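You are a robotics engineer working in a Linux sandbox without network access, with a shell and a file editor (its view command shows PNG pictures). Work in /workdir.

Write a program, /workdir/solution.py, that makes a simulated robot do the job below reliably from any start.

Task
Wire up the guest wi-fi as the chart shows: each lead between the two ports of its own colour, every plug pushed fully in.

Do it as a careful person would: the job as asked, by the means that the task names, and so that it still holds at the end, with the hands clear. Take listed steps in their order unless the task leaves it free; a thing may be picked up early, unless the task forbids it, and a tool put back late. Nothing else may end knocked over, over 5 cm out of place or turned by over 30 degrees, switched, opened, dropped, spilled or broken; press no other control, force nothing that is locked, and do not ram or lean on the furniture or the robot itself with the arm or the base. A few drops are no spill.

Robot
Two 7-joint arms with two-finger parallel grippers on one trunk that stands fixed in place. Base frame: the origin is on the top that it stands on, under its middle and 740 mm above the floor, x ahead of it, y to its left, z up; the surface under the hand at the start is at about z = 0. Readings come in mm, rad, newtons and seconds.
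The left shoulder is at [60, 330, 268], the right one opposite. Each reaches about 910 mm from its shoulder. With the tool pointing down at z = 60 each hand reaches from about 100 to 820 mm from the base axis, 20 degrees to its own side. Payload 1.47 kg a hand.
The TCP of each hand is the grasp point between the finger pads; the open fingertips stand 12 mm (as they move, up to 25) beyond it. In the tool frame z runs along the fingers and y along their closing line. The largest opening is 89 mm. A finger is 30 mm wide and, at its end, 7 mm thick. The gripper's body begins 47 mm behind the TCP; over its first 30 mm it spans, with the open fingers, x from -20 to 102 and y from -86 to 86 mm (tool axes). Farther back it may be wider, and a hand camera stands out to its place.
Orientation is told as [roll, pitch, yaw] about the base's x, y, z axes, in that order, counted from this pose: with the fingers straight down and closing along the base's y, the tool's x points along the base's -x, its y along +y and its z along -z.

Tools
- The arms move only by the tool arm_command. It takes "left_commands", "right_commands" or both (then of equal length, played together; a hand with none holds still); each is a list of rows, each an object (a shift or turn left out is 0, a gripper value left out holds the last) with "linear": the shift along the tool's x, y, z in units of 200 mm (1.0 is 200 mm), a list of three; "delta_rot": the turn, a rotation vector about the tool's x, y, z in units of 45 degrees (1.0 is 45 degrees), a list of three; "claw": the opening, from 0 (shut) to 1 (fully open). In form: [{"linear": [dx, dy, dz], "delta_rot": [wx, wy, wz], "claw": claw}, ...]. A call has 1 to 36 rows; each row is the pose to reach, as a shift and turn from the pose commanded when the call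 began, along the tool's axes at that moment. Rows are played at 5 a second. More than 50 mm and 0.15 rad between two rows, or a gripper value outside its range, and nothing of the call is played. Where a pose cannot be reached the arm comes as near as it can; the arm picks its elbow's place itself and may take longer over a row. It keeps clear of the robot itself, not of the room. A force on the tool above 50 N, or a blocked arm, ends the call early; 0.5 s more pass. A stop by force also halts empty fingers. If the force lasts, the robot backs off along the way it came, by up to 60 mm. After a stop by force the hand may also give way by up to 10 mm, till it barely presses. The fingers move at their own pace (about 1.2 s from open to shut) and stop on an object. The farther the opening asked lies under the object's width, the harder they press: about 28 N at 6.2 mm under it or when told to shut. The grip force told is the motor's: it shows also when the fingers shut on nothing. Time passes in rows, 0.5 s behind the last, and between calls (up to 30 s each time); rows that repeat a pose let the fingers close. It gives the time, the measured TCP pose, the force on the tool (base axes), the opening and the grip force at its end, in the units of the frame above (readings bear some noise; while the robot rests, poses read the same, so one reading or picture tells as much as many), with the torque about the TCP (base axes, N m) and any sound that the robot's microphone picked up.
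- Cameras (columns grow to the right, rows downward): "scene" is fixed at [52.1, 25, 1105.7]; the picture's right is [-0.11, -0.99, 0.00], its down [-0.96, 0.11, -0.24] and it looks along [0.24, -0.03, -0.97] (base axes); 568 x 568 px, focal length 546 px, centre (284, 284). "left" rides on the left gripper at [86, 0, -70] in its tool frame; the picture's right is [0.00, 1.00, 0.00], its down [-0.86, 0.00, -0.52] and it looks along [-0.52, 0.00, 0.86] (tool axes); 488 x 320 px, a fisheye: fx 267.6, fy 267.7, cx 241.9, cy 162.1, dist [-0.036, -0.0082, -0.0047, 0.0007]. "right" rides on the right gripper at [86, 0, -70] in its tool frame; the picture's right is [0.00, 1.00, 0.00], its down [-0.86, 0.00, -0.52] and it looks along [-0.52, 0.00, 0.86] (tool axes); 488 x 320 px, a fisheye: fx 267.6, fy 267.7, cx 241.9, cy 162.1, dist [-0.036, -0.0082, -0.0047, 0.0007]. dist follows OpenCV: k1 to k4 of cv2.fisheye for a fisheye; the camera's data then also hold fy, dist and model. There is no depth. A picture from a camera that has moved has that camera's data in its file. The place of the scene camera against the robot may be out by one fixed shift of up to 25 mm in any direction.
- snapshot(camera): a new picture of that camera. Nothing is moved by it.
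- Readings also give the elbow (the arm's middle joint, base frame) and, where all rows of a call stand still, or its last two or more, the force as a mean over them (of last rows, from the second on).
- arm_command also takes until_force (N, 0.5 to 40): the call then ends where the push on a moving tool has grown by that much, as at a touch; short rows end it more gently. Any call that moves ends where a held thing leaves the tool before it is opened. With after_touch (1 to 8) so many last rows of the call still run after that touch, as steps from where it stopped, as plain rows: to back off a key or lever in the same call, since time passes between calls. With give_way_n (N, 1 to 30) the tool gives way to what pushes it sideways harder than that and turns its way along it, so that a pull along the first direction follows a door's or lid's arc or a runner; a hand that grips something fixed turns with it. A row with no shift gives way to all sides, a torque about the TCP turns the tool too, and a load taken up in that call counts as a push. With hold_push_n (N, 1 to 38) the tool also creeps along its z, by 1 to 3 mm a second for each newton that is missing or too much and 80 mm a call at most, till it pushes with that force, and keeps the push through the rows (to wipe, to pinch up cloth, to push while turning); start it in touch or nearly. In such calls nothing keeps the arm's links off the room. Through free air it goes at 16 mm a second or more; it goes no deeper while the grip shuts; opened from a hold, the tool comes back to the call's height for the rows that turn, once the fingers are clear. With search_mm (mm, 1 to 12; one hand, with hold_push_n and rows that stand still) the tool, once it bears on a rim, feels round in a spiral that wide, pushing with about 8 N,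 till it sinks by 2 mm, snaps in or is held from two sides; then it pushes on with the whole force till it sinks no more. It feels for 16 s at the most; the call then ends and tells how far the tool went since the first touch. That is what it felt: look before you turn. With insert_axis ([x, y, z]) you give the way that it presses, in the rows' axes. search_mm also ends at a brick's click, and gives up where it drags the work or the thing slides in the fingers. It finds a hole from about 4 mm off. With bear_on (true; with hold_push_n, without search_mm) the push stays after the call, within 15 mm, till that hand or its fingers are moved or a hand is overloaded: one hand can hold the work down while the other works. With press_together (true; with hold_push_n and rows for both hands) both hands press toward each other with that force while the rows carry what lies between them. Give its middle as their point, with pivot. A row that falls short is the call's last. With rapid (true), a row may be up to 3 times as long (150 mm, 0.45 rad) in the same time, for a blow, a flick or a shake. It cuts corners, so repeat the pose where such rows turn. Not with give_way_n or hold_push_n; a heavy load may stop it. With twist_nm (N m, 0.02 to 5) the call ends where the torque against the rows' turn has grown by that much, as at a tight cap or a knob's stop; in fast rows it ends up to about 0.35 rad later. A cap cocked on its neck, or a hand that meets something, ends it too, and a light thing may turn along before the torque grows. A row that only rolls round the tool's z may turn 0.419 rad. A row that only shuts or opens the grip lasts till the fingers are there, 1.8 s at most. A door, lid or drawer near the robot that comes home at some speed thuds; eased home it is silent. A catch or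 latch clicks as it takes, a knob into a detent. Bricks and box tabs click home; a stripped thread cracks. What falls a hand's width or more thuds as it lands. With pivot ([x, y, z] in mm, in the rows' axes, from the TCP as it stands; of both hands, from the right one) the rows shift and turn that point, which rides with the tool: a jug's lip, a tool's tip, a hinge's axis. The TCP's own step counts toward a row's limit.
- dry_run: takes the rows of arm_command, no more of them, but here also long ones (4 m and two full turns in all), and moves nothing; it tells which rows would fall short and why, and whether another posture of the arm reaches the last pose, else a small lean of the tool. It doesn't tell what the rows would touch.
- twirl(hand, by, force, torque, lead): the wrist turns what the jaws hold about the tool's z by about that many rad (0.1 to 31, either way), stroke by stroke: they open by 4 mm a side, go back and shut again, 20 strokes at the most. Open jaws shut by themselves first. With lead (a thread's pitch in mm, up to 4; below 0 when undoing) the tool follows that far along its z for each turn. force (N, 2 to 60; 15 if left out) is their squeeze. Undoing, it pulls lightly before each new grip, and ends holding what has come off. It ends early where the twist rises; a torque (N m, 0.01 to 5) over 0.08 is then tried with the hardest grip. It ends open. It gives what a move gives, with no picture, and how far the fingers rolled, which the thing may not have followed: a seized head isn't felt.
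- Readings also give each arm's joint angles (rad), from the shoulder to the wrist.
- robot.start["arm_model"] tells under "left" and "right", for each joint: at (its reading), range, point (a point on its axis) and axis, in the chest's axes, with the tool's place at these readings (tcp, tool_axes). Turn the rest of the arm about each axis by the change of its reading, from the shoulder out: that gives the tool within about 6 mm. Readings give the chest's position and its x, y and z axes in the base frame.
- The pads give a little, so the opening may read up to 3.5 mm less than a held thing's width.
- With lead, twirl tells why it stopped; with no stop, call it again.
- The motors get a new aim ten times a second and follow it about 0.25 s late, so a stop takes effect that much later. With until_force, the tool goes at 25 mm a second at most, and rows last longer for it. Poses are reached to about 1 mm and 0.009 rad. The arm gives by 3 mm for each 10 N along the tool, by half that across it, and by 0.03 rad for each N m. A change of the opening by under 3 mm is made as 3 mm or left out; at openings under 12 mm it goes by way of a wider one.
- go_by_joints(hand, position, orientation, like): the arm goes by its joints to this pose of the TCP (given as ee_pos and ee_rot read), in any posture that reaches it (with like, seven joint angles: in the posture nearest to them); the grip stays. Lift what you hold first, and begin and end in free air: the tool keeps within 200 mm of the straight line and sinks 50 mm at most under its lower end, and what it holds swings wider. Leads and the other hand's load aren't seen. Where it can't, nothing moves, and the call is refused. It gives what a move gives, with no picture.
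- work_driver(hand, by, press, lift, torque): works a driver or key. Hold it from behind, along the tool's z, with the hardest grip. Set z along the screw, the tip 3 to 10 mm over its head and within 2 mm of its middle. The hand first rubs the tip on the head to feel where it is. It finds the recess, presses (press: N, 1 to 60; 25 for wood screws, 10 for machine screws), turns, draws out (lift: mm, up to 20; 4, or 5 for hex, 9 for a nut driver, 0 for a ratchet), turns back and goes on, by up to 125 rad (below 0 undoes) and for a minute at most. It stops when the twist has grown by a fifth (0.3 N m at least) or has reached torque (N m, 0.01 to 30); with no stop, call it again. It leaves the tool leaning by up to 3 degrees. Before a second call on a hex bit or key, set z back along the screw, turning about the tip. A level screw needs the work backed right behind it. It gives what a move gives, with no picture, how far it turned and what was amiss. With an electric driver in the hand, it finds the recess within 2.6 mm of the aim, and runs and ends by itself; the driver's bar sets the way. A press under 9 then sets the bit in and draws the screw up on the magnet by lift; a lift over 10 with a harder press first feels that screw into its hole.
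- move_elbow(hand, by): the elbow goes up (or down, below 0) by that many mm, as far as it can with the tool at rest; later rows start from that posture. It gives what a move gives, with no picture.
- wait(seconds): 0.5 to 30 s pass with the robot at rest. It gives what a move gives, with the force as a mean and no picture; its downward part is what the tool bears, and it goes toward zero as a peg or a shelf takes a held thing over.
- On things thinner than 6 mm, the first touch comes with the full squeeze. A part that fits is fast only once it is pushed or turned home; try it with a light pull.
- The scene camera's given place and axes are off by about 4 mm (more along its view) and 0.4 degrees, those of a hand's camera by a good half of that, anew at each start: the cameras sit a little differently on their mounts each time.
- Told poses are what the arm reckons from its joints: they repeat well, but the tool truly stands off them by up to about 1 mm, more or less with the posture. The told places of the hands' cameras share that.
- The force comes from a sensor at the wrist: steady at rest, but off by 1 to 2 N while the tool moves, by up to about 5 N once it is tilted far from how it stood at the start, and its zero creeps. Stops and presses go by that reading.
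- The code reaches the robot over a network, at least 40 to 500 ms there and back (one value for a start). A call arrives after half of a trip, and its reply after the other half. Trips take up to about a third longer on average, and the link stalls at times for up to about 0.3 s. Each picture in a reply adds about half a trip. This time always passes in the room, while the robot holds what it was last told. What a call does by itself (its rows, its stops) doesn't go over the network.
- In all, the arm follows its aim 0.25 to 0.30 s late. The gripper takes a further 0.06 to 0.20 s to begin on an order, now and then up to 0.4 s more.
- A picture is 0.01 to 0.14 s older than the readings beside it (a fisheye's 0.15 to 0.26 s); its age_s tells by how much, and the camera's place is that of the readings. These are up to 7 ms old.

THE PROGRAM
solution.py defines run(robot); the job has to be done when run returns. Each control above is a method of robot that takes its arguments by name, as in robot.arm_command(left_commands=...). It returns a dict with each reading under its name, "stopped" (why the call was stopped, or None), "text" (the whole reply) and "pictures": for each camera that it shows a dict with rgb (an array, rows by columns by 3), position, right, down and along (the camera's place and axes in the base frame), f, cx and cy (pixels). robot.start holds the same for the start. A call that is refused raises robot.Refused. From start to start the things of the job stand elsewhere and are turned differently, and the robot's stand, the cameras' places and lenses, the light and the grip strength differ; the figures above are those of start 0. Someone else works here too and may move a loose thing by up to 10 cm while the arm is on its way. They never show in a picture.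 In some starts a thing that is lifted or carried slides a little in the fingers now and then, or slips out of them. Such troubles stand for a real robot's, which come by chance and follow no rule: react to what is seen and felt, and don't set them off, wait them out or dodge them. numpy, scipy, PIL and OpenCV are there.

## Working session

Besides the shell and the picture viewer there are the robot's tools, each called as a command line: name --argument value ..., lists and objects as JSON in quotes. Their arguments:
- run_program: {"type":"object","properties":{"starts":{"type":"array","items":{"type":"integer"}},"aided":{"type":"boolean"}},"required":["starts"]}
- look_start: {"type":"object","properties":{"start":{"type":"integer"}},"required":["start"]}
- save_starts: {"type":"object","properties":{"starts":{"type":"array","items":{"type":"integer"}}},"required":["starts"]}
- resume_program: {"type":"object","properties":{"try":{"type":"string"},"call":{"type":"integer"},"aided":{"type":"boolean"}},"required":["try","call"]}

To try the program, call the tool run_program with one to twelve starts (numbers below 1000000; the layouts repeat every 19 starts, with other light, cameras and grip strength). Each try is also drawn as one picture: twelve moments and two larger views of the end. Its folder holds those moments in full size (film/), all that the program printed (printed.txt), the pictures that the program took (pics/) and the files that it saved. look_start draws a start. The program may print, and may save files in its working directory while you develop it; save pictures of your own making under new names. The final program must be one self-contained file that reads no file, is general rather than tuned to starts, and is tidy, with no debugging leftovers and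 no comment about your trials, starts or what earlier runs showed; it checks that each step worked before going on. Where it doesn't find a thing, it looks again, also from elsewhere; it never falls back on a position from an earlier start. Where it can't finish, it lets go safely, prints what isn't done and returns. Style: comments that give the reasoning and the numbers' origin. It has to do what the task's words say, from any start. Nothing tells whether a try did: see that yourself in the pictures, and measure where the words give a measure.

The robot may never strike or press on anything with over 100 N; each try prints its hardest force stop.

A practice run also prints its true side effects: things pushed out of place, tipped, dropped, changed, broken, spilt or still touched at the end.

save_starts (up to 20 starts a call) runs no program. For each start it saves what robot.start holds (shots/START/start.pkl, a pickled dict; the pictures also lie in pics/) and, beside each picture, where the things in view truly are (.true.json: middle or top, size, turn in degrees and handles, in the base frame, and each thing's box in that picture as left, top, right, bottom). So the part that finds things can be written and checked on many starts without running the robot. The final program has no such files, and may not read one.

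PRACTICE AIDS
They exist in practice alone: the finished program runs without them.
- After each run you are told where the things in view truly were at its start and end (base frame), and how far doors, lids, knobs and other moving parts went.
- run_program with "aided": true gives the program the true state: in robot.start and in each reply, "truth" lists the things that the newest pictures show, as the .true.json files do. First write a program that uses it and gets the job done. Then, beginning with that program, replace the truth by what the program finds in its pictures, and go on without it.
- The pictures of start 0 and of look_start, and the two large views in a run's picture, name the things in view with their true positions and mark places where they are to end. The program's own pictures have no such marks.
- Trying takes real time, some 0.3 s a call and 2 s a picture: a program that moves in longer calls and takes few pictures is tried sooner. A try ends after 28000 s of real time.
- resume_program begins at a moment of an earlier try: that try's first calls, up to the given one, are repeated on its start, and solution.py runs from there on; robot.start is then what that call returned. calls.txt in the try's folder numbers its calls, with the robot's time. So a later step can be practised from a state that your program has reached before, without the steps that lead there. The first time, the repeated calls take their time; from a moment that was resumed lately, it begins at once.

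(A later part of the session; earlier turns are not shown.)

```bash
cd /workdir; cat src/50_grasp.py src/70_run.py src/x_debug.py
```

```text
# ----------------------------------------------------------------------------- grasps

TRAVEL = 95.0         # TCP height at which fingers and a held plug clear the plugs already in
HOVER = 70.0          # from this far back along the tool the camera sees round the plug
# With the fingers' middle this far behind the plug's front, 6 mm of the body stay free
# of the 30 mm wide fingers, so the plug may creep in them and still go home.
PUSH_GRIP = 21.0
CORD_GRIP = 46.0      # on the neck and cord behind the body, for a plug that is hemmed in
DEEP, SHALLOW = 1.3, 4.8      # fingertips just over the table, or just over a 4 mm cord on it


class Grasp:
    """A way to take a lying plug by its sides.

    `back` is how far behind the plug's front the fingertips' middle comes, `floor` how high
    over the table, `spare` how much wider than the plug they open. `lean` tips the wrist
    toward the plug's front, which reaches plugs close to the robot; `flip` puts the
    camera on the front's side. Only an upright grasp at PUSH_GRIP serves to plug in.
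    """

    def __init__(self, plug, back, floor, spare, lean=0.0, flip=False):
        self.plug, self.back, self.floor, self.lean, self.flip = plug, back, floor, lean, flip
        self.width = NECK if back == CORD_GRIP else plug.size.width
        self.opening = max(self.width, 10.0) + spare
        self.style = (back, floor, lean, flip)
        self.can_push = back == PUSH_GRIP and not lean
        self.pose = self.pose_for(plug.point, plug.yaw)
        # The plug has to show past the fingertips, so a grip farther back starts higher.
        self.hover = self.pose[0] - (HOVER + max(0.0, back - PUSH_GRIP)) * self.pose[1][:, 2], self.pose[1]
        self.cost, self.covered = 0.0, False

    def pose_for(self, point, yaw):
        """The tool's pose when the plug's front stands over `point` at this yaw."""
        tool = attitude(yaw + np.pi, -self.lean) if self.flip else attitude(yaw, self.lean)
        tips = point - self.back * heading(yaw) + (self.floor + 15.0 * abs(np.sin(self.lean))) * UP
        return tips - reach(self.width) * tool[:, 2], tool

    def hull(self, goal):
        """Points all over fingers, knuckles and the gripper's underside at a pose."""
        half = self.opening / 2
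        slices = ((25.0, -15, 15, half + FINGER), (3.0, -15, 15, half + 13.0), (-15.0, -19, 19, half + 28.0),
                  (-47.0, -20, 35, half + 45.0), (-47.0, 35, 102, 30.0), (-110.0, -45, 102, 45.0))
        local = [(x, y, z) for z, front, rear, out in slices
                 for x in np.linspace(front, rear, 4) for y in np.linspace(-out, out, 9)]
        return goal[0] + np.array(local) @ goal[1].T

    def under_fingers(self, places, margin):
        """Which places (ahead, left) lie where the fingers come down or close."""
        return ((np.abs(places[:, 0] + self.back) < 15.0 + margin)
                & (np.abs(places[:, 1]) < self.opening / 2 + FINGER + margin))

    def judge(self, beside, upon, above, bodies):
        """Add to the cost what lies in the fingers' way, and note if lifting would hook a cord."""
        def share(hits):
            return min(np.count_nonzero(hits) / 15, 1.0)    # 15 square mm are surely a cord

        shallow = self.floor == SHALLOW
        # A hanging cord slips aside from one fingertip, but both together would drag it down.
        pressed = [share(self.under_fingers(above, 1.0) & (side * above[:, 1] > self.opening / 2 - 1.0))
                   for side in (-1, 1)]
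        self.cost += (2.0 * shallow + (1.0 if shallow else 6.0) * share(self.under_fingers(beside, 1.0))
                      + 8.0 * share(self.under_fingers(upon, 1.0)) + 1.5 * max(pressed) + 7.0 * min(pressed)
                      + 12.0 * self.under_fingers(bodies, 1.5).any())
        # A cord behind the fingers just slides off backward when the plug rises.
        ahead, left = np.concatenate([upon, above]).T
        self.covered = share((ahead > -self.back - 13.0) & (ahead < self.plug.size.tip)
                             & (np.abs(left) < self.opening / 2 - 1.0)) == 1.0


# Where the fingers take hold, their lean, and what such a grasp costs if nothing is in its way.
# All but the first need a second grasp after the plug has been laid down in a better place.
STYLES = ((PUSH_GRIP, 0.0, 0.0), (PUSH_GRIP, 0.25, 4.2), (PUSH_GRIP, -0.15, 4.4), (PUSH_GRIP, -0.25, 4.6),
          (PUSH_GRIP, -0.35, 5.0), (8.0, -0.35, 5.2), (13.0, 0.45, 4.8), (5.0, 0.58, 5.3), (8.0, 0.7, 5.6),
          (30.0, 0.0, 5.0), (3.0, 0.0, 5.0), (-4.0, 0.0, 6.0),
          (CORD_GRIP, 0.0, 6.5), (CORD_GRIP, -0.12, 6.8), (CORD_GRIP, -0.25, 7.0))


def possible_grasps(plug, others, cord_places):
    """The plug's grasps, each with the opening that suits its surroundings best."""
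    # Other plugs with their stiff necks are too tall to reach over.
    bodies = plug.places(np.array([other.at(ahead, left * other.size.width / 2) for other in others
                                   for ahead in np.linspace(-36, other.size.tip, 10)
                                   for left in (-1, 0, 1)]).reshape(-1, 3))
    grasps = []
    for back, lean, effort in STYLES:
        for flip, floor in product((False, True), (DEEP,) if back == CORD_GRIP else (DEEP, SHALLOW)):
            options = [Grasp(plug, back, floor, spare, lean, flip) for spare in (13.0, 9.0, 5.5)]
            for grasp in options:
                grasp.cost = effort + (options[0].opening - grasp.opening) / 10
                grasp.judge(*cord_places, bodies)
            grasps.append(min(options, key=lambda grasp: grasp.cost + 3.0 * grasp.covered))
    return grasps


def run(robot):
    job = Job(robot)
    try:
        job.work()
    except (Trouble, robot.Refused) as trouble:
        print("Stopped early: %s." % trouble)
    job.withdraw()
    job.report()

import pickle,time
class Spy:
    def __init__(s,r): s.r=r;s.start=r.start;s.Refused=r.Refused;s.log=[('start',{},r.start)];s.t=0;s.notes=[]
    def __getattr__(s,n):
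        def f(**k):
            o=getattr(s.r,n)(**k);s.log.append((n,k,o));s.t=o.get('time_s',s.t)
            extra=[l for l in o['text'].split('\n') if not l.startswith(('left','right','chest','time','stops so','hardest'))]
            if n!='snapshot' and extra: say('    #',extra)
            return o
        return f
def say(*a):
    SPY.notes.append('%d %.0f '%(len(SPY.log)-1,SPY.t)+' '.join(str(x) for x in a));open('notes.txt','a').write(SPY.notes[-1]+'\n')
def trace(cls,name,before=None,after=None):
    f=getattr(cls,name)
    def g(self,*a,**k):
        if before: before(self,*a,**k)
        t=time.process_time();r=f(self,*a,**k)
        if after: after(self,r,time.process_time()-t,*a,**k)
        return r
    setattr(cls,name,g)
def _ch(j,m,t,*a):
    if not m: return say('choose: none %.1fs'%t)
    g=m.grasp;p=g.plug
    say('choose %.1fs'%t,m.arm.name,p.colour,p.kind,p.point[:2].round(),'yaw %.0f sc %.2f'%(np.degrees(p.yaw),p.score),g.style,'open',g.opening,'gc %.1f cost %.1f plan %.1f'%(g.cost,m.cost,m.plan[0]),'IN %.0f'%m.port.point[1] if m.plugs_in else ('SLIDE' if g.covered else 'MOVE')+str(m.path[-2][0][:2].round()),'fresh' if j.hovers_over(m.arm,g) else '')
trace(Job,'choose',after=_ch)
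trace(Job,'survey_ports',after=lambda j,r,t:say('ports',[(p.colour[0],*p.point.round(1).tolist()) for p in j.ports],[a.wall for a in j.arms]))
trace(Job,'search_table',after=lambda j,r,t:say('search',[(p.colour[0],*p.point[:2].round().tolist(),round(float(p.score),2)) for p in j.plugs]))
def _pi(j,arm,g,port,way): j._h=port.point-g.back*j.ahead+(g.height-g.plug.size.height/2)*UP;j._n=0;say('  level',LEVEL(j))
trace(Job,'plug_in',before=_pi)
def _st(tag):
    def f(j,*a,**k):
        arm=[x for x in a if isinstance(x,Arm)][0]
        say('  ',tag,a[-1] if tag=='press' else '',(arm.pose[0]-j._h).round(1),'F',arm.force.round(1),'rot',(turn_between(attitude(j.yaw+np.pi*(arm.pose[1][0,0]>0)),arm.pose[1])*1000).round(),'w',arm.width)
    return f
trace(Job,'press',before=_st('press'));trace(Job,'feel_for_hole',before=_st('FEEL'));trace(Job,'relax',after=lambda j,r,t,*a:_st('relaxed')(j,*a))
def _tr(j,arm,g):
    T=[o.get('truth') for n,k,o in SPY.log if n=='snapshot'][-1] or []
    T=[t for t in T if t['name']==g.plug.colour+' plug']
    if not T: return
    t=min(T,key=lambda t:np.linalg.norm(np.array(t['centre'][:2])-g.plug.middle[:2]));yaw=np.radians(t['yaw']+90)
    p=np.array([*t['centre'][:2],0.])+heading(yaw)*{'network':5.5,'barrel':7,'usb-a':7,'usb-c':7.5}[g.plug.kind];d=g.plug.point-p
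    say('  ERR',arm.name,g.plug.kind,g.flip,'along %.1f side %.1f yaw %.1f z %s tilt %s'%(d@heading(yaw),d@heading(yaw+np.pi/2),np.degrees(wrap(g.plug.yaw-yaw)),t['centre'][2],t.get('tilt')),t['size'])
trace(Job,'pick',before=_tr,after=lambda j,r,t,arm,g:say('  picked w',arm.width,'dz %.1f'%(g.height-g.pose[0][2])))
LEVEL=lambda j:0.8*(sum(p.filled for p in j.ports)%2)
_seat=seating
def seating(v,p,y):
    r=_seat(v,p,y);say('  seat',p,'%.2f %.1f'%r,v.tool[1][0,0]>0);return r
_print=print
def print(*a): say('PRINT',*a);_print(*a)
_run=globals().get('run') or (lambda robot:Job(robot).work())
def run(robot):
    global SPY
    np.set_printoptions(precision=2,suppress=True,linewidth=150)
    SPY=Spy(robot)
    try: _run(SPY)
    finally:
        pickle.dump(SPY.log,open('log.pkl','wb'));open('notes.txt','w').write('\n'.join(SPY.notes)+'\n')
```

```bash
cd /workdir; sed -n 1,300p src/60_job.py
```

```text
# ----------------------------------------------------------------------------- the job

WALL_GAP = 218.0      # the side walls stand this far beyond the outermost ports
HANDS_APART = 250.0   # sideways; each gripper is 172 mm wide
ACROSS = 110.0        # how far a hand may work beyond the robot's middle
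SURE = 0.62           # cords and shadows fit a plug's outline less well than this
# Millimetres that the arm gives for each newton at the tool (ahead, left, up). A push ahead
# also makes it dip, which would jam the plug if the command did not rise with it.
GIVE = np.array([[0.5, 0.0, 0.22], [0.0, 0.25, 0.0], [0.22, 0.0, 0.33]])
# Plugs need 5 to 45 N and the arm stops at 50. A plug that resists is more often wedged than
# stiff, and from about 38 N it slides in the fingers, so the hardest push comes last.
PUSH_LIMITS = (30.0, 36.0, 46.0)

SLIDES = ((-45, 0), (-32, 35), (-32, -35), (0, 45), (0, -45), (-65, 0), (-45, 50), (-45, -50))
BLOCKED = 9.0         # cost of hanging a cord over a loose plug: more than laying that plug aside

Move = namedtuple("Move", "cost arm grasp port path plan plugs_in")


class Job:
    def __init__(self, robot):
        self.arms = [Arm(robot, "left"), Arm(robot, "right")]
        for arm in self.arms:
            # Until the ports tell more, go no farther out than now or than the shoulder needs.
            arm.wall = max(490.0, arm.outreach(arm.joints[None])[0] + 10.0)
        self.ports, self.plugs, self.views = [], [], []
        self.failures = []          # (where a plug lay, style of the grasp that failed there)
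        self.shifted = Counter()    # how often a lead's plugs have been laid down elsewhere
        self.second_thoughts = Counter()    # how often a lead was put off after a close look
        self.searches = 0

    # ---- places

    def set_row(self, depth, yaw):
        self.face, self.yaw = depth, yaw
        self.ahead, self.across = heading(yaw), heading(yaw + np.pi / 2)

    def before_row(self, distance, sideways, height):
        return (self.face - distance) * self.ahead + sideways * self.across + height * UP

    def distance(self, points):
        return self.face - points @ self.ahead

    def empty_ports(self, colour):
        return [port for port in self.ports if port.colour == colour and not port.filled]

    def on_table(self, points):
        """Where a loose plug may lie: before the board, between the walls, off the arms' feet."""
        free = (self.distance(points) > 7.0) & (points[..., 0] > 90.0)
        for arm in self.arms:
            free &= (arm.side * points[..., 1] < arm.wall + 15.0) \
                & (np.linalg.norm((points - arm.shoulder)[..., :2], axis=-1) > 80.0)
        return free

    def clear_of_row(self, points):
        """Whether the hand's points, coming from above, miss the boxes and the plugs in them."""
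        distance = self.distance(points)
        hit = (distance < 5.0) & (points[:, 2] < 88.0)
        for port in self.ports:
            if port.filled:
                hit |= (distance < 42.0) & (np.abs((points - port.point) @ self.across) < 11.0) \
                    & (points[:, 2] < port.point[2] + 10.0)
        return not hit.any()

    def make_room(self, arm, path):
        """Send the other hand aside if this one is going to need the place."""
        other = self.arms[arm is self.arms[0]]
        needed = max(other.side * goal[0][1] for goal in [arm.aim, *path]) + HANDS_APART
        if other.side * other.aim[0][1] < needed:
            other.go(*[pose((x, other.side * max(y, needed + 5.0), 190.0), yaw)
                       for x, y in ((340, 270), (360, 200), (360, 340), (400, 270)) for yaw in (0.0, np.pi)])

    def look_from(self, arm, choices, opening=None):
        """A picture from one of these poses, or None where the arm has no room for any."""
        try:
            self.make_room(arm, choices)
            arm.go(*choices, opening=opening)
        except Trouble:
            return None
        self.views.append(arm.look())
        return self.views[-1]

    def nearer_arm(self, sideways):
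        return self.arms[int(sideways < 0)]

    # ---- finding the ports

    def first_look(self):
        """Find the row of boxes from where the cameras see their fronts."""
        for places in (((340, 170, -0.3), (350, 140, -0.2), (340, 250, -0.2), (380, 130, -0.2)),
                       ((310, 140, -0.15), (330, 130, 0.0)), ((420, 140, -0.3), (440, 130, -0.2))):
            for arm in sorted(self.arms, key=lambda arm: arm.side * arm.pose[0][1]):
                self.look_from(arm, [pose((x, arm.side * y, 190.0), 0.0, pitch) for x, y, pitch in places])
            row = find_row(self.views)
            if row:
                return self.set_row(*row)
        raise Trouble("the ports are nowhere to be seen")

    def look_at_row(self, arm, sideways, pitch, swing):
        """A close picture of the ports; the open fingers stay over the boxes' tops."""
        self.look_from(arm, [pose(self.before_row(15.0 - 65.0 * lean, sideways, 115.0), self.yaw + yaw, lean)
                             for lean, yaw in ((pitch, swing), (pitch / 2, swing), (pitch / 2, 0.0), (0.0, 0.0))],
                       FULL_OPENING)

    def survey_ports(self):
        """Measure all ten ports; varied views also calibrate the hand cameras."""
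        self.first_look()
        self.list_ports()
        for arm in self.arms:
            outer = max([arm.side * port.point @ self.across - 30.0 for port in self.ports] + [200.0])
            for share, pitch, swing in ((0.0, -0.45, 0.0), (0.33, -0.1, 0.3), (0.67, -0.45, -0.2), (1.0, -0.2, 0.0)):
                self.look_at_row(arm, arm.side * (50.0 + share * (outer - 50.0)), pitch, arm.side * swing)
            # Here the fingertips show against the light table.
            self.look_from(arm, [pose(self.before_row(100.0, arm.side * y, TRAVEL)) for y in (250, 200, 150)])
        for pitch in (-0.3, -0.1, None):
            self.list_ports()
            measure_ports(self.ports, self.views, self.arms)
            self.set_row(*face_line([port.point for port in self.ports]))
            places = [port.point @ self.across for port in self.ports if len(port.sightings) < 2]
            if len(self.ports) < 2 * len(COLOURS):
                places += list(np.linspace(130.0 - self.arms[1].wall, self.arms[0].wall - 130.0, 6))
            if not places or pitch is None:
                break
            for sideways in sorted(places):
                self.look_at_row(self.nearer_arm(sideways), sideways, pitch, 0.0)
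        self.ports = [port for port in self.ports if port.sightings]
        for port in self.ports:
            port.sightings = []
        self.views = []

    def list_ports(self):
        self.ports = find_ports(self.views, self.face, self.yaw)
        if len(self.ports) < 3:
            raise Trouble("too few ports were found")
        for arm in self.arms:
            arm.wall = max([490.0] + [arm.side * port.point[1] + WALL_GAP for port in self.ports])

    # ---- finding the plugs

    def note(self, view):
        """Bring the list of loose plugs up to date with a picture."""
        if view is None:
            return
        self.views = self.views[-8:]
        kinds = {colour: {port.kind for port in self.empty_ports(colour)} for colour in COLOURS}
        found = [plug for plug in find_plugs(view, self.on_table, {c: k for c, k in kinds.items() if k})
                 if not self.is_plugged(plug)]
        plugs = list(found)
        for old in self.plugs:
            twins = [new for new in found if new.colour == old.colour and np.linalg.norm(new.middle - old.middle) < 25.0]
            if not twins:
                # It may only be hidden, so its place is still kept clear, but it is in doubt.
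                old.score = min(old.score, SURE) - 0.05 if old.shown_in(view) else old.score
                plugs.append(old)
            elif np.linalg.norm(twins[0].point - old.point) < 8.0:
                twins[0].score = max(twins[0].score, old.score - 0.1)
        self.plugs = [plug for colour in COLOURS for plug in sorted(
            (plug for plug in plugs if plug.colour == colour and plug.kind in kinds[colour] and plug.score > 0.4),
            key=lambda plug: -plug.score - 0.1 * (plug in found))[:len(self.empty_ports(colour))]]

    def is_plugged(self, plug):
        """Whether what seems to lie on the table is in fact a plug up in its port."""
        return any(port.filled and port.colour == plug.colour and np.linalg.norm(
            plug.view.along_sight(plug.middle, port.point[2]) - port.point + 15.0 * self.ahead) < 22.0
            for port in self.ports)

    def unmatched_ports(self):
        """The empty ports of those leads whose loose plugs are not all known for sure."""
        sure = Counter(plug.colour for plug in self.plugs if plug.score > SURE)
        return [port for colour in COLOURS for port in self.empty_ports(colour)
                if sure[colour] < len(self.empty_ports(colour))]

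    def overview(self, arm, sideways, distance=70.0, height=225.0, pitch=0.25):
        """Look down on the table, toward the board or from over it, whichever is easier."""
        sideways = arm.side * min(arm.side * sideways, arm.wall - 130.0)
        choices = []
        for inward, lean in ((0.0, pitch), (40.0, pitch), (0.0, pitch / 2), (80.0, pitch / 2)):
            y = sideways - arm.side * inward
            choices += [pose(self.before_row(distance, y, height), 0.0, lean),
                        pose(self.before_row(distance + 35.0, y, height), np.pi, 0.25 - lean / 2)]
        self.note(self.look_from(arm, choices, 28.0))

    def search_table(self):
        """Look for missing plugs, first near their ports, and each time from other places."""
        distance, height, pitch, count = ((70, 225, 0.25, 2), (90, 190, 0.5, 3), (40, 150, 0.15, 3),
                                          (130, 170, 0.6, 4))[self.searches % 4]
        self.searches += 1
        stations = [arm.side * y for arm in self.arms
                    for y in np.linspace(80.0, arm.wall - 110.0 - 200.0 / count, count)]
        while stations and self.unmatched_ports():
            sideways = min(stations, key=lambda y: min(abs(y - port.point[1]) for port in self.unmatched_ports()))
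            stations.remove(sideways)
            self.overview(self.nearer_arm(sideways), sideways, distance, height, pitch)

    def targets(self):
        """The port for each loose plug; so that no cord is twisted, the left plug gets the left one."""
        ports_of = {}
        for colour in COLOURS:
            ports = sorted(self.empty_ports(colour), key=lambda port: port.point[1])
            plugs = sorted((plug for plug in self.plugs if plug.colour == colour), key=lambda plug: plug.middle[1])
            for rank, plug in enumerate(plugs):
                fitting = [port for port in ports if port.kind == plug.kind]
                if fitting:
                    ports_of[plug] = fitting[rank] if len(fitting) == len(plugs) else \
                        min(fitting, key=lambda port: abs(port.point[1] - plug.middle[1]))
        return ports_of

    # ---- hanging cords

    def drape(self, points):
        """Height of a plugged-in lead's cord over these places: it sags from its stiff neck."""
        return np.interp(self.distance(points), (40.0, 105.0, 150.0), (PORT_HEIGHT, 30.0, 16.0))

    def hang(self, port):
        """Seen from above, where the cord runs from this port to the bottom of its loop."""
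        spans = [other.point - port.point for other in self.ports if other.colour == port.colour and other is not port]
        span = spans[0] if spans else np.zeros(3)
        # Finished leads hang as rounded U's: 163 mm deep between ports 100 mm apart, 138 at 250.
        depth, angle = 180.0 - np.linalg.norm(span) / 6, np.linspace(0.0, np.pi / 2, 30)[:, None]
        curve = (1 - np.abs(np.cos(angle)) ** 0.8) * span / 2 - (33.0 + (depth - 33.0) * np.sin(angle) ** 0.8) * self.ahead
        return port.point + np.concatenate([[-15.0 * self.ahead], curve])

    def hangs_over(self, port, plug):
        """Whether a cord from this port would be in the way of taking the plug."""
        cord = self.hang(port)
        if port.colour == plug.colour:
            cord = cord[self.distance(cord) < 100.0]    # farther back it bends toward this plug
        ahead, left = plug.places(cord).T
        # The fingers are 21 mm wide to each side; at the height of the plugged-in body
        # it is their knuckles, which are twice as wide.
        body = self.distance(cord) < 45.0
        return ((np.abs(left) < 26.0 + 27.0 * body) & (ahead > -42.0) & (ahead < 22.0 - 12.0 * body)).any()

    def surroundings(self, plug):
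        lying = [colour for colour in COLOURS if self.empty_ports(colour)]
        hanging = {port.colour for port in self.ports if port.filled}
        return surroundings(plug, lying, hanging, self.drape)

    # ---- choosing the next move

    def way_to_port(self, grasp, port):
        """Lift, carry, line up, home and up again."""
        home = grasp.pose_for(port.point - grasp.plug.size.height / 2 * UP, self.yaw)
        before = (home[0] - (grasp.plug.size.tip + 15.0) * self.ahead, home[1])
        return [raised(grasp.pose, TRAVEL), raised(before, TRAVEL), before,
                (home[0] + 15.0 * self.ahead, home[1]), raised(home, 130.0)]

    def spot_cost(self, plug, port, point, yaw):
        """How bad a place this is to leave the plug for a later grasp."""
        there = Plug(plug.colour, plug.kind, point, yaw, plug.score, plug.view)
        patch = grid(there.at(-15.0, 0.0, 3.0), heading(yaw), heading(yaw + np.pi / 2), 30.0, 25.0, 1.0)
        view = next((view for view in self.views[::-1] if view.sees_table(patch[::10, ::10]).all()), None)
        lying = [colour for colour in COLOURS if self.empty_ports(colour) and colour != plug.colour]
        cost = 8.0 * cords(view, patch, lying).mean() if view else 0.3
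        cost += sum(6.0 * (np.linalg.norm(other.middle - there.middle) < 48.0)
                    for other in self.plugs if other is not plug)
        cost += sum(4.0 if other.filled else 2.0 for other in self.ports
                    if other is not port and self.hangs_over(other, there))
        cost += abs((point - port.point) @ self.across) / 400 + abs(self.distance(point) - 92.0) / 100
        # An upright hand gets no nearer than 235 mm to its shoulder; a cord spans 250 mm.
        cost += sum(2.0 * (np.linalg.norm((there.middle - arm.shoulder)[:2]) < 235.0) for arm in self.arms)
        mates = [other.point for other in self.ports if other.colour == plug.colour and other.filled]
        mates += [other.point for other in self.plugs if other.colour == plug.colour and other is not plug]
        return cost + sum(max(0.0, np.linalg.norm(point - mate) - 250.0) / 10 for mate in mates)

    def free_spots(self, plug, port, sliding):
        """Places (cost, point, yaw) to lay the plug down, or to slide it to, the best first."""
        if sliding:
            # The way there must not lead through another plug.
            places = [(plug.at(*step), plug.yaw) for step in SLIDES if self.distance(plug.at(*step)) > 35.0 and all(
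                np.linalg.norm(plug.at(step[0] / 2 - 15.0, step[1] / 2) - other.middle) > 35.0
                for other in self.plugs if other is not plug)]
        else:
            ends = sorted([plug.point @ self.across, port.point @ self.across])
            # From 90 mm on, the camera clears the boxes whichever way round the hand is turned.
            places = [(self.before_row(distance, sideways, 0.0), self.yaw) for distance in (72.0, 92.0, 112.0, 135.0)
                      for sideways in np.arange(ends[0] - 100.0, ends[1] + 100.0, 15.0)]
        spots = [(-self.spot_cost(plug, port, point, yaw), point, yaw) for point, yaw in places
                 if np.linalg.norm(point - plug.point) > 25.0]
        return [(-merit, point, yaw) for merit, point, yaw in strongest(spots, 19.0)[:12]]

    def ways_to_spots(self, grasp, spots):
        """Ways (cost, poses) to carry the plug to a spot, lay it down and go up again."""
        for cost, point, yaw in spots:
            # Turned only a little, the hand reaches spots where it could not turn all the way.
            for final in (yaw,) if grasp.covered else (yaw, 0.7 * grasp.plug.yaw):
                down = grasp.pose_for(point, final)
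                # Under another cord the plug stays on the table; the fingers then let that cord go.
                height = grasp.pose[0][2] + 2.0 if grasp.covered else TRAVEL
                if self.clear_of_row(grasp.hull(down)):
                    yield cost, [raised(grasp.pose, height), raised(down, height), down, raised(down, 130.0)]

    def urgency(self, plug):
        """Cost for the order of work: plugs near the board first, and begun leads."""
        distance = self.distance(plug.point)
        # When one end goes in, the stiff cord turns the other, which is bad close to the board.
        mate_first = any(other.colour == plug.colour and self.distance(other.point) < min(distance, 70.0)
                         for other in self.plugs)
        return (distance / 150 + 2.5 * mate_first + len(self.empty_ports(plug.colour))
```

```bash
cd /workdir; sed -n 301,600p src/60_job.py; cat ed.py nt.sh sn.py
```

```text
                + 3.0 * (1 - plug.score) + 5.0 * (plug.score <= SURE))

    def options(self, only, patience):
        """All grasps worth planning: (cost, arm, grasp, port, added cost to plug in, to lay down)."""
        targets = self.targets()
        blockers = {}
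        for plug, port in targets.items():
            cords_from = [other for other in self.ports if other is port or other.colour == port.colour and other.filled]
            blockers[plug] = [other for other in self.plugs if other is not plug
                              and any(self.hangs_over(end, other) for end in cords_from)]
        for plug, port in targets.items():
            if only not in (None, plug):
                continue
            wait = BLOCKED + len(blockers[plug]) if blockers[plug] else 0.0
            # Laying a plug aside pays when it is the last one to hold up another lead's cord.
            aside = min([len(group) - 1.0 for group in blockers.values() if plug in group] + [wait])
            failed = [style for place, style in self.failures if np.linalg.norm(place - plug.middle) < 12.0]
            others = [other for other in self.plugs if other is not plug and other.score > SURE]
            for grasp in possible_grasps(plug, others, self.surroundings(plug)):
                grasp.covered |= not self.clear_of_row(plug.at([0.0, plug.size.tip]))
                if not self.clear_of_row(grasp.hull(grasp.pose)):
                    continue
                for arm in self.arms:
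                    inner = min(arm.side * plug.point[1], arm.side * port.point[1] + 60.0 * (not grasp.can_push))
                    if inner > -ACROSS:
                        cost = (self.urgency(plug) + grasp.cost + 2.0 * grasp.covered + max(0.0, -inner) / 100
                                + len(failed) + 4.0 * failed.count(grasp.style) - patience * self.hovers_over(arm, grasp))
                        yield (cost, arm, grasp, port, wait if grasp.can_push and not grasp.covered else np.inf,
                               aside + 3.5 * grasp.can_push + 1.5 * self.shifted[plug.colour])

    def choose(self, only=None, patience=0.0):
        """The easiest move that brings some plug (or `only` this one) nearer its port, or None."""
        best, spots = None, {}
        for cost, arm, grasp, port, to_plug, to_lay in sorted(self.options(only, patience),
                                                              key=lambda option: option[0] + min(option[4:])):
            if best and best.cost <= cost + min(to_plug, to_lay):
                break
            if not arm.plan([grasp.hover, grasp.pose]):
                continue
            key = grasp.plug, grasp.covered
            if key not in spots:
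                spots[key] = self.free_spots(grasp.plug, port, grasp.covered)
            ways = [(to_lay + extra, way, False) for extra, way in self.ways_to_spots(grasp, spots[key])]
            ways.append((to_plug, self.way_to_port(grasp, port), True))
            for extra, way, plugs_in in sorted(ways, key=lambda entry: entry[0]):
                if cost + extra >= (best.cost if best else np.inf):
                    break
                path = [grasp.hover, grasp.pose, *way]
                plan = len(arm.postures(way[-2])) and arm.plan(path)
                if plan:
                    total = cost + extra + plan[0] / 4
                    if not best or total < best.cost:
                        best = Move(total, arm, grasp, port, path, plan, plugs_in)
                    break
        return best

    def hovers_over(self, arm, grasp):
        """Whether the plug was last seen in the very last picture, from right over it."""
        view = grasp.plug.view
        return view is self.views[-1] and view.arm is arm and near(view.tool, arm.pose, 2.0, 0.05) \
            and near(view.tool, grasp.hover, 16.0, 0.3)

    # ---- handling a plug

    def approach(self, move):
        """Bring the hand over the plug and look again, as it may have moved.

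        Gives the move that fits what is seen from there, or None if another has become better.
        """
        first = move
        for looks in range(1, 6):
            arm, grasp = move.arm, move.grasp
            fresh = self.hovers_over(arm, grasp)
            self.make_room(arm, move.path)
            arm.begin(move.path, move.plan, grasp.opening)
            if fresh:
                return move
            self.views.append(arm.look())
            self.note(self.views[-1])
            seen = [plug for plug in self.plugs if plug.view is self.views[-1] and plug.colour == grasp.plug.colour
                    and np.linalg.norm(plug.middle - grasp.plug.middle) < 30.0]
            if not seen:
                raise Trouble("it was not to be seen where it had been")
            # With every look there is more reason to take the plug from where the hand is.
            move = self.choose(seen[0], 1.5 * looks)
            if move is None:
                raise Trouble("there is no way to take it")
            if move.cost > first.cost + 4.0 and self.second_thoughts[grasp.plug.colour] < 3:
                self.second_thoughts[grasp.plug.colour] += 1
                return None
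        raise Trouble("it looked different each time")

    def carry_out(self, move):
        grasp = None
        try:
            move = self.approach(move)
            if move is None:
                return
            arm, grasp = move.arm, move.grasp
            self.plugs.remove(grasp.plug)
            self.pick(arm, grasp)
            arm.check_way(move.path[2:])
            if move.plugs_in:
                self.plug_in(arm, grasp, move.port, move.path[2:])
            else:
                self.lay_down(arm, grasp, move.path[2:])
        except Trouble as trouble:
            print("%s plug: %s" % (move.grasp.plug.colour, trouble))
            self.failures.append((move.grasp.plug.middle, move.grasp.style))
            if grasp is None:
                return
            self.let_go(arm, grasp)
        mates = [plug.middle for plug in self.plugs if plug.colour == grasp.plug.colour]
        self.overview(arm, arm.side * max(arm.side * np.mean([arm.aim[0], *mates], 0)[1], 0.0))

    def pick(self, arm, grasp):
        """Feel down round the plug, grip it and make sure by its width that it is the plug alone."""
        if not arm.move(grasp.pose, until_force=7.0):
            if arm.pose[0][2] > grasp.pose[0][2] - grasp.floor + SHALLOW + 1.0:
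                raise Trouble("the fingers met something on their way down")
            arm.move((arm.pose[0] + 1.5 * UP, grasp.pose[1]))
        arm.grip(0.0)
        # The neck tapers to a cord of 4 mm, which the soft pads read as about 3.
        if not (2.3 < arm.width < 8.0 if grasp.back == CORD_GRIP else abs(arm.width - grasp.width) < 1.2):
            raise Trouble("the fingers closed to %.1f mm, which is not its width" % arm.width)
        grasp.height, grasp.width = arm.pose[0][2], arm.width

    def check_held(self, arm, grasp):
        if abs(arm.width - grasp.width) > 2.0:
            raise Trouble("it slipped out of the fingers")

    def carry(self, arm, grasp, path):
        """Move with the plug; the call ends early if it drops or its cord is caught."""
        done = arm.move(*path, step=25.0, hold=2, until_force=15.0)
        self.check_held(arm, grasp)
        if not done:
            raise Trouble("it was held back on its way")

    def lay_down(self, arm, grasp, way):
        self.shifted[grasp.plug.colour] += 1
        # The fingers may have stopped a little above their planned height.
        rise = (grasp.height - grasp.pose[0][2]) * UP
        *carried, down, up = [(place + rise, tool) for place, tool in way]
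        self.carry(arm, grasp, carried)
        arm.move(down, until_force=5.0)
        arm.grip(grasp.opening)
        arm.move(up)

    def let_go(self, arm, grasp):
        """After trouble: put down gently whatever is still held, and get the hand up."""
        if 3.0 < arm.width < grasp.opening - 3.0 and arm.pose[0][2] > grasp.pose[0][2] + 10.0:
            place = arm.pose[0] - max(0.0, arm.pose[0] @ self.ahead - (self.face - 120.0)) * self.ahead
            tool = grasp.pose_for(place, self.yaw)[1] if arm.pose[0][2] < TRAVEL - 10.0 and grasp.can_push else arm.aim[1]
            arm.move((place, tool), step=15.0)
            arm.move((np.array([*place[:2], grasp.pose[0][2] + 0.5]), tool), until_force=5.0)
        arm.grip(grasp.opening)
        arm.move(raised(arm.aim, 130.0))

    def plug_in(self, arm, grasp, port, way):
        size, tool = grasp.plug.size, way[2][1]
        home = port.point - grasp.back * self.ahead + (grasp.height - size.height / 2) * UP
        start = home - (size.tip + 6.0) * self.ahead
        self.carry(arm, grasp, [*way[:2], (way[2][0] + (start[2] - way[2][0][2]) * UP, tool), (start, tool)])
        rest = arm.force
        # The arm stops up to a millimetre off its command; the next one makes up for that.
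        arm.move((start + (start - arm.pose[0]) + 11.0 * self.ahead, tool), step=4.0, hold=2)
        for attempt, limit in enumerate(PUSH_LIMITS):
            if not arm.snapped and (attempt or (home - arm.pose[0]) @ self.ahead > size.tip - 1.5):
                self.relax(arm, rest, tool)
                self.feel_for_hole(arm)
            if arm.snapped or self.push_home(arm, grasp, rest, tool, limit):
                break
            if attempt + 1 == len(PUSH_LIMITS) or (arm.pose[0] - home) @ self.ahead > 4.5:
                # Past that point the plug has slid back, and the fingers bear on the box.
                self.relax(arm, rest, tool)
                raise Trouble("it would not go into the " + str(port))
        # The snap comes a few millimetres before the end; a moderate push takes up the rest.
        self.press(arm, rest, tool, 15.0)
        self.relax(arm, rest, tool)
        port.filled = True
        arm.grip(size.width + 12.0)
        arm.move(raised(arm.aim, 130.0))

    def feel_for_hole(self, arm):
        arm.move(arm.aim, hold_push_n=12.0, search_mm=6.0, insert_axis=(arm.aim[1].T @ self.ahead).tolist())

    def press(self, arm, rest, tool, force):
        """One step toward a pure push of `force` along the port, with no load across it."""
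        axes = np.stack([self.ahead, self.across, UP], 1)
        step = axes @ GIVE @ (axes.T @ (arm.force - rest) + (force, 0.0, 0.0))
        step *= min(1.0, (6.0 if force > 5.0 else 25.0) / max(np.linalg.norm(step), 1e-6))
        # The push also tips the hand; the command tips back so that the plug stays level.
        level = turn(LEVEL(self) * np.clip(turn_between(arm.pose[1], tool), -0.03, 0.03))
        arm.move((arm.aim[0] + step, level @ arm.aim[1]), hold=2)

    def push_home(self, arm, grasp, rest, tool, limit):
        """Push harder and harder until the plug is heard to snap in."""
        for force in [*np.arange(12.0, limit, 6.0), limit, limit]:
            self.press(arm, rest, tool, force)
            if arm.snapped:
                return True
            self.check_held(arm, grasp)
        return False

    def relax(self, arm, rest, tool):
        """Take the load off the arm, or it would spring forward as the fingers open."""
        for _ in range(4):
            if np.linalg.norm(arm.force - rest) < 3.5:
                break
            self.press(arm, rest, tool, 1.0)

    # ---- the whole

    def inspect(self):
        """Look at every port that should be filled; tells whether all those plugs are there."""
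        intact = True
        for arm in self.arms:
            unseen = sorted((port for port in self.ports if port.filled and self.nearer_arm(port.point[1]) is arm),
                            key=lambda port: arm.side * port.point[1])
            while unseen:
                group = [port for port in unseen if np.linalg.norm(port.point - unseen[0].point) < 110.0]
                unseen = unseen[len(group):]
                sideways = np.mean([port.point for port in group], 0) @ self.across
                view = self.look_from(arm, [pose(self.before_row(distance, sideways, 150.0), self.yaw + yaw, lean)
                                            for distance, yaw, lean in ((5.0, 0.0, 0.1), (20.0, 0.0, 0.0),
                                                                        (85.0, np.pi, 0.1))], 28.0)
                for port in group if view else ():
                    score, gap = seating(view, port, self.yaw)
                    if score < 0.35:
                        port.filled = intact = False
        return intact

    def work(self):
        self.survey_ports()
        # Ten plugs take 10 to 15 moves; the rest allows for slips and plugs that were moved.
        idle = 0
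        for _ in range(60):
            if all(port.filled for port in self.ports) and self.inspect():
                return
            if self.unmatched_ports():
                self.search_table()
            move = self.choose()
            if move:
                idle = 0
                self.carry_out(move)
            else:
                idle += 1
                if idle > 4:
                    raise Trouble("no loose plug is left within reach")
                self.plugs = []
        raise Trouble("too many attempts failed")

    def withdraw(self):
        """Leave both hands open and above everything."""
        for arm in self.arms:
            if arm.pose[0][2] < TRAVEL - 5.0:
                arm.grip(28.0)
            if arm.pose[0][2] < 140.0 and arm.is_safe([raised(arm.aim, 150.0)]):
                arm.move(raised(arm.aim, 150.0))

    def report(self):
        for colour in COLOURS:
            if sum(port.colour == colour for port in self.ports) < 2:
                print("Not done: the two %s ports were not both found." % colour)
            for port in self.empty_ports(colour):
                print("Not done: the %s has no plug in it." % port)
        if sum(port.filled for port in self.ports) == 2 * len(COLOURS):
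            print("All five leads are plugged in.")
def sub(f,a,b,n=1):
    s=open(f).read();assert s.count(a)>=1,(f,a);open(f,'w').write(s.replace(a,b) if n==0 else s.replace(a,b,n))
def between(f,a,b,new):
    """replace from start of a up to (not including) b"""
    s=open(f).read();i=s.index(a);k=s.index(b,i+1) if b else len(s);open(f,'w').write(s[:i]+new+s[k:])
A,SEE,P,PL,G,J='src/10_arm.py','src/20_see.py','src/30_ports.py','src/40_plugs.py','src/50_grasp.py','src/60_job.py'
#!/bin/bash
# nt.sh run [from] [to]: compact notes
grep -v "press \|relaxed\|heard: snap'\]\|ERR\| seat \| level \| ports \|picked w" runs/$1/notes.txt | awk -v a=${2:-0} -v b=${3:-99999} '$1>=a && $1<=b {$2="";print}' | sed 's/network/n/;s/barrel/b/;s/choose [0-9.]*s //;s/False/F/;s/True/T/;s/\.0,/,/g;s/  */ /g;s/\[ /[/g;s/\. / /g;s/\.\]/]/g;s/open \([0-9]*\)\.[0-9] /o\1 /;s/left /L /;s/right /R /;s/stopped in row//;s/the force on the tool changed.*/touch/;s/, /,/g' | cut -c1-${W:-150}
# sn.py run out cols scale k1 k2 ...: montage of snapshots at/after these call numbers, and truth of loose plugs
import pickle,sys,numpy as np,cv2
L=pickle.load(open(f'runs/{sys.argv[1]}/log.pkl','rb'));cols=int(sys.argv[3]);sc=float(sys.argv[4]);T=[]
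for k in map(int,sys.argv[5:]):
    while L[k][0]!='snapshot':k+=1
    im=list(L[k][2]['pictures'].values())[0]['rgb']
    if im.ndim==1: im=cv2.imdecode(im,1)
    im=cv2.resize(im[...,::-1],None,fx=sc,fy=sc,interpolation=cv2.INTER_CUBIC)
    cv2.putText(im,str(k),(30,25),0,.7,(255,0,255),2);T.append(im)
    print(k,[(t['name'][0],*map(int,t['centre']),int((t['yaw']+270)%360-180),t.get('tilt')) for t in L[k][2].get('truth') or [] if 'plug' in t['name'] and not(t['centre'][0]>400 and t['centre'][2]>45)])
while len(T)%cols:T.append(T[0]*0)
cv2.imwrite('view/'+sys.argv[2]+'.png',np.vstack([np.hstack(T[i:i+cols]) for i in range(0,len(T),cols)]))
```

```bash
cd /workdir; ls runs | tail -20; cat t_p.py; python3 t_p.py '011_*' 2>&1 | tail -70
```

```text
009_start14
009_start5
010_start1
010_start11
010_start12
010_start13
010_start17
010_start2
010_start3
010_start4
010_start5
010_start7
010_start8
010_start9
011_start1
011_start17
011_start3
011_start4
011_start8
011_start9
import glob,re,sys,pickle
for f in sorted(sum([glob.glob(f'runs/{a}/notes.txt') for a in sys.argv[1:]],[])):
    N=open(f).read().split('\n');out=[];cur=None;last=None
    for l in N:
        m=re.search(r'choose \S+ (\w)\w+ (\w)\w+ (\S+) .*(False|True)\) .* IN (-?\d+)',l)
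        if m: cur=m[2]+(m[3][-1] if m[2]=='w' else '')+m[1].upper()+('f' if m[4]=='True' else '');fe=''
        if 'FEEL' in l: fe='?'
        m=re.search(r'press (\S+) \[ *(\S+) .*F \[ *(\S+) ',l)
        if m: last=(float(m[2].rstrip(']')),-float(m[3]))
        if 'heard: snap' in l and last: out.append('%s%s %.0f@%.0f'%(cur,fe,last[1],last[0]))
        if 'would not' in l: out.append(cur+' FAIL')
    L=pickle.load(open(f[:-9]+'log.pkl','rb'));g=[max(o.get(h+'_finger_force',0) for n,k,o in L if n!='snapshot') for h in('left','right')]
    print(f.split('/')[1][3:],g,' '.join(out))
_start1 [28.5, 28.6] gL 11@-6 gLf 11@-6 waR 8@0 bRf? 30@-6 yR? 33@0 yR FAIL yR 22@-1 yL 10@-5 bR 16@-4 rR 15@-2 wcRf 14@-4 rRf 13@-4
_start17 [28.4, 28.6] rR 18@-1 rR 12@-3 bR 14@-0 bR 12@-0 waRf 11@-2 gL 10@-5 yL 23@-1 yR 8@-3 gLf 10@-4
_start3 [28.5, 28.6] waR 14@-4 wcRf 14@-2 rR 12@-3 bR 14@-3 rR 14@-1 gLf 10@-4 yR? 30@3 bR 10@-5 yR? 36@5
_start4 [28.4, 28.6] bR 16@-2 waRf 14@-5 wcRf 13@-4 rRf 11@-3 gL 14@-2 yL 10@-4 rRf 11@-4 bL 13@-1 yLf 31@-2 yLf FAIL yL 16@-4 gL 10@-5
_start8 [28.7, 28.6] yL 18@-3 bL 14@-0 bL FAIL rR 12@-4 bR 15@-4 gL 16@-3 waRf 12@-3 wcRf 9@-4 rL 20@-3 gL? 35@2 yLf 15@-4
_start9 [28.5, 28.4] wcR 10@-4 gLf 9@-4 bL 15@-2 yL 16@-3 rR 14@-5 rR 20@-4 bR 8@-3 waRf 10@-3 yL 17@-4 gLf 8@-4
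```

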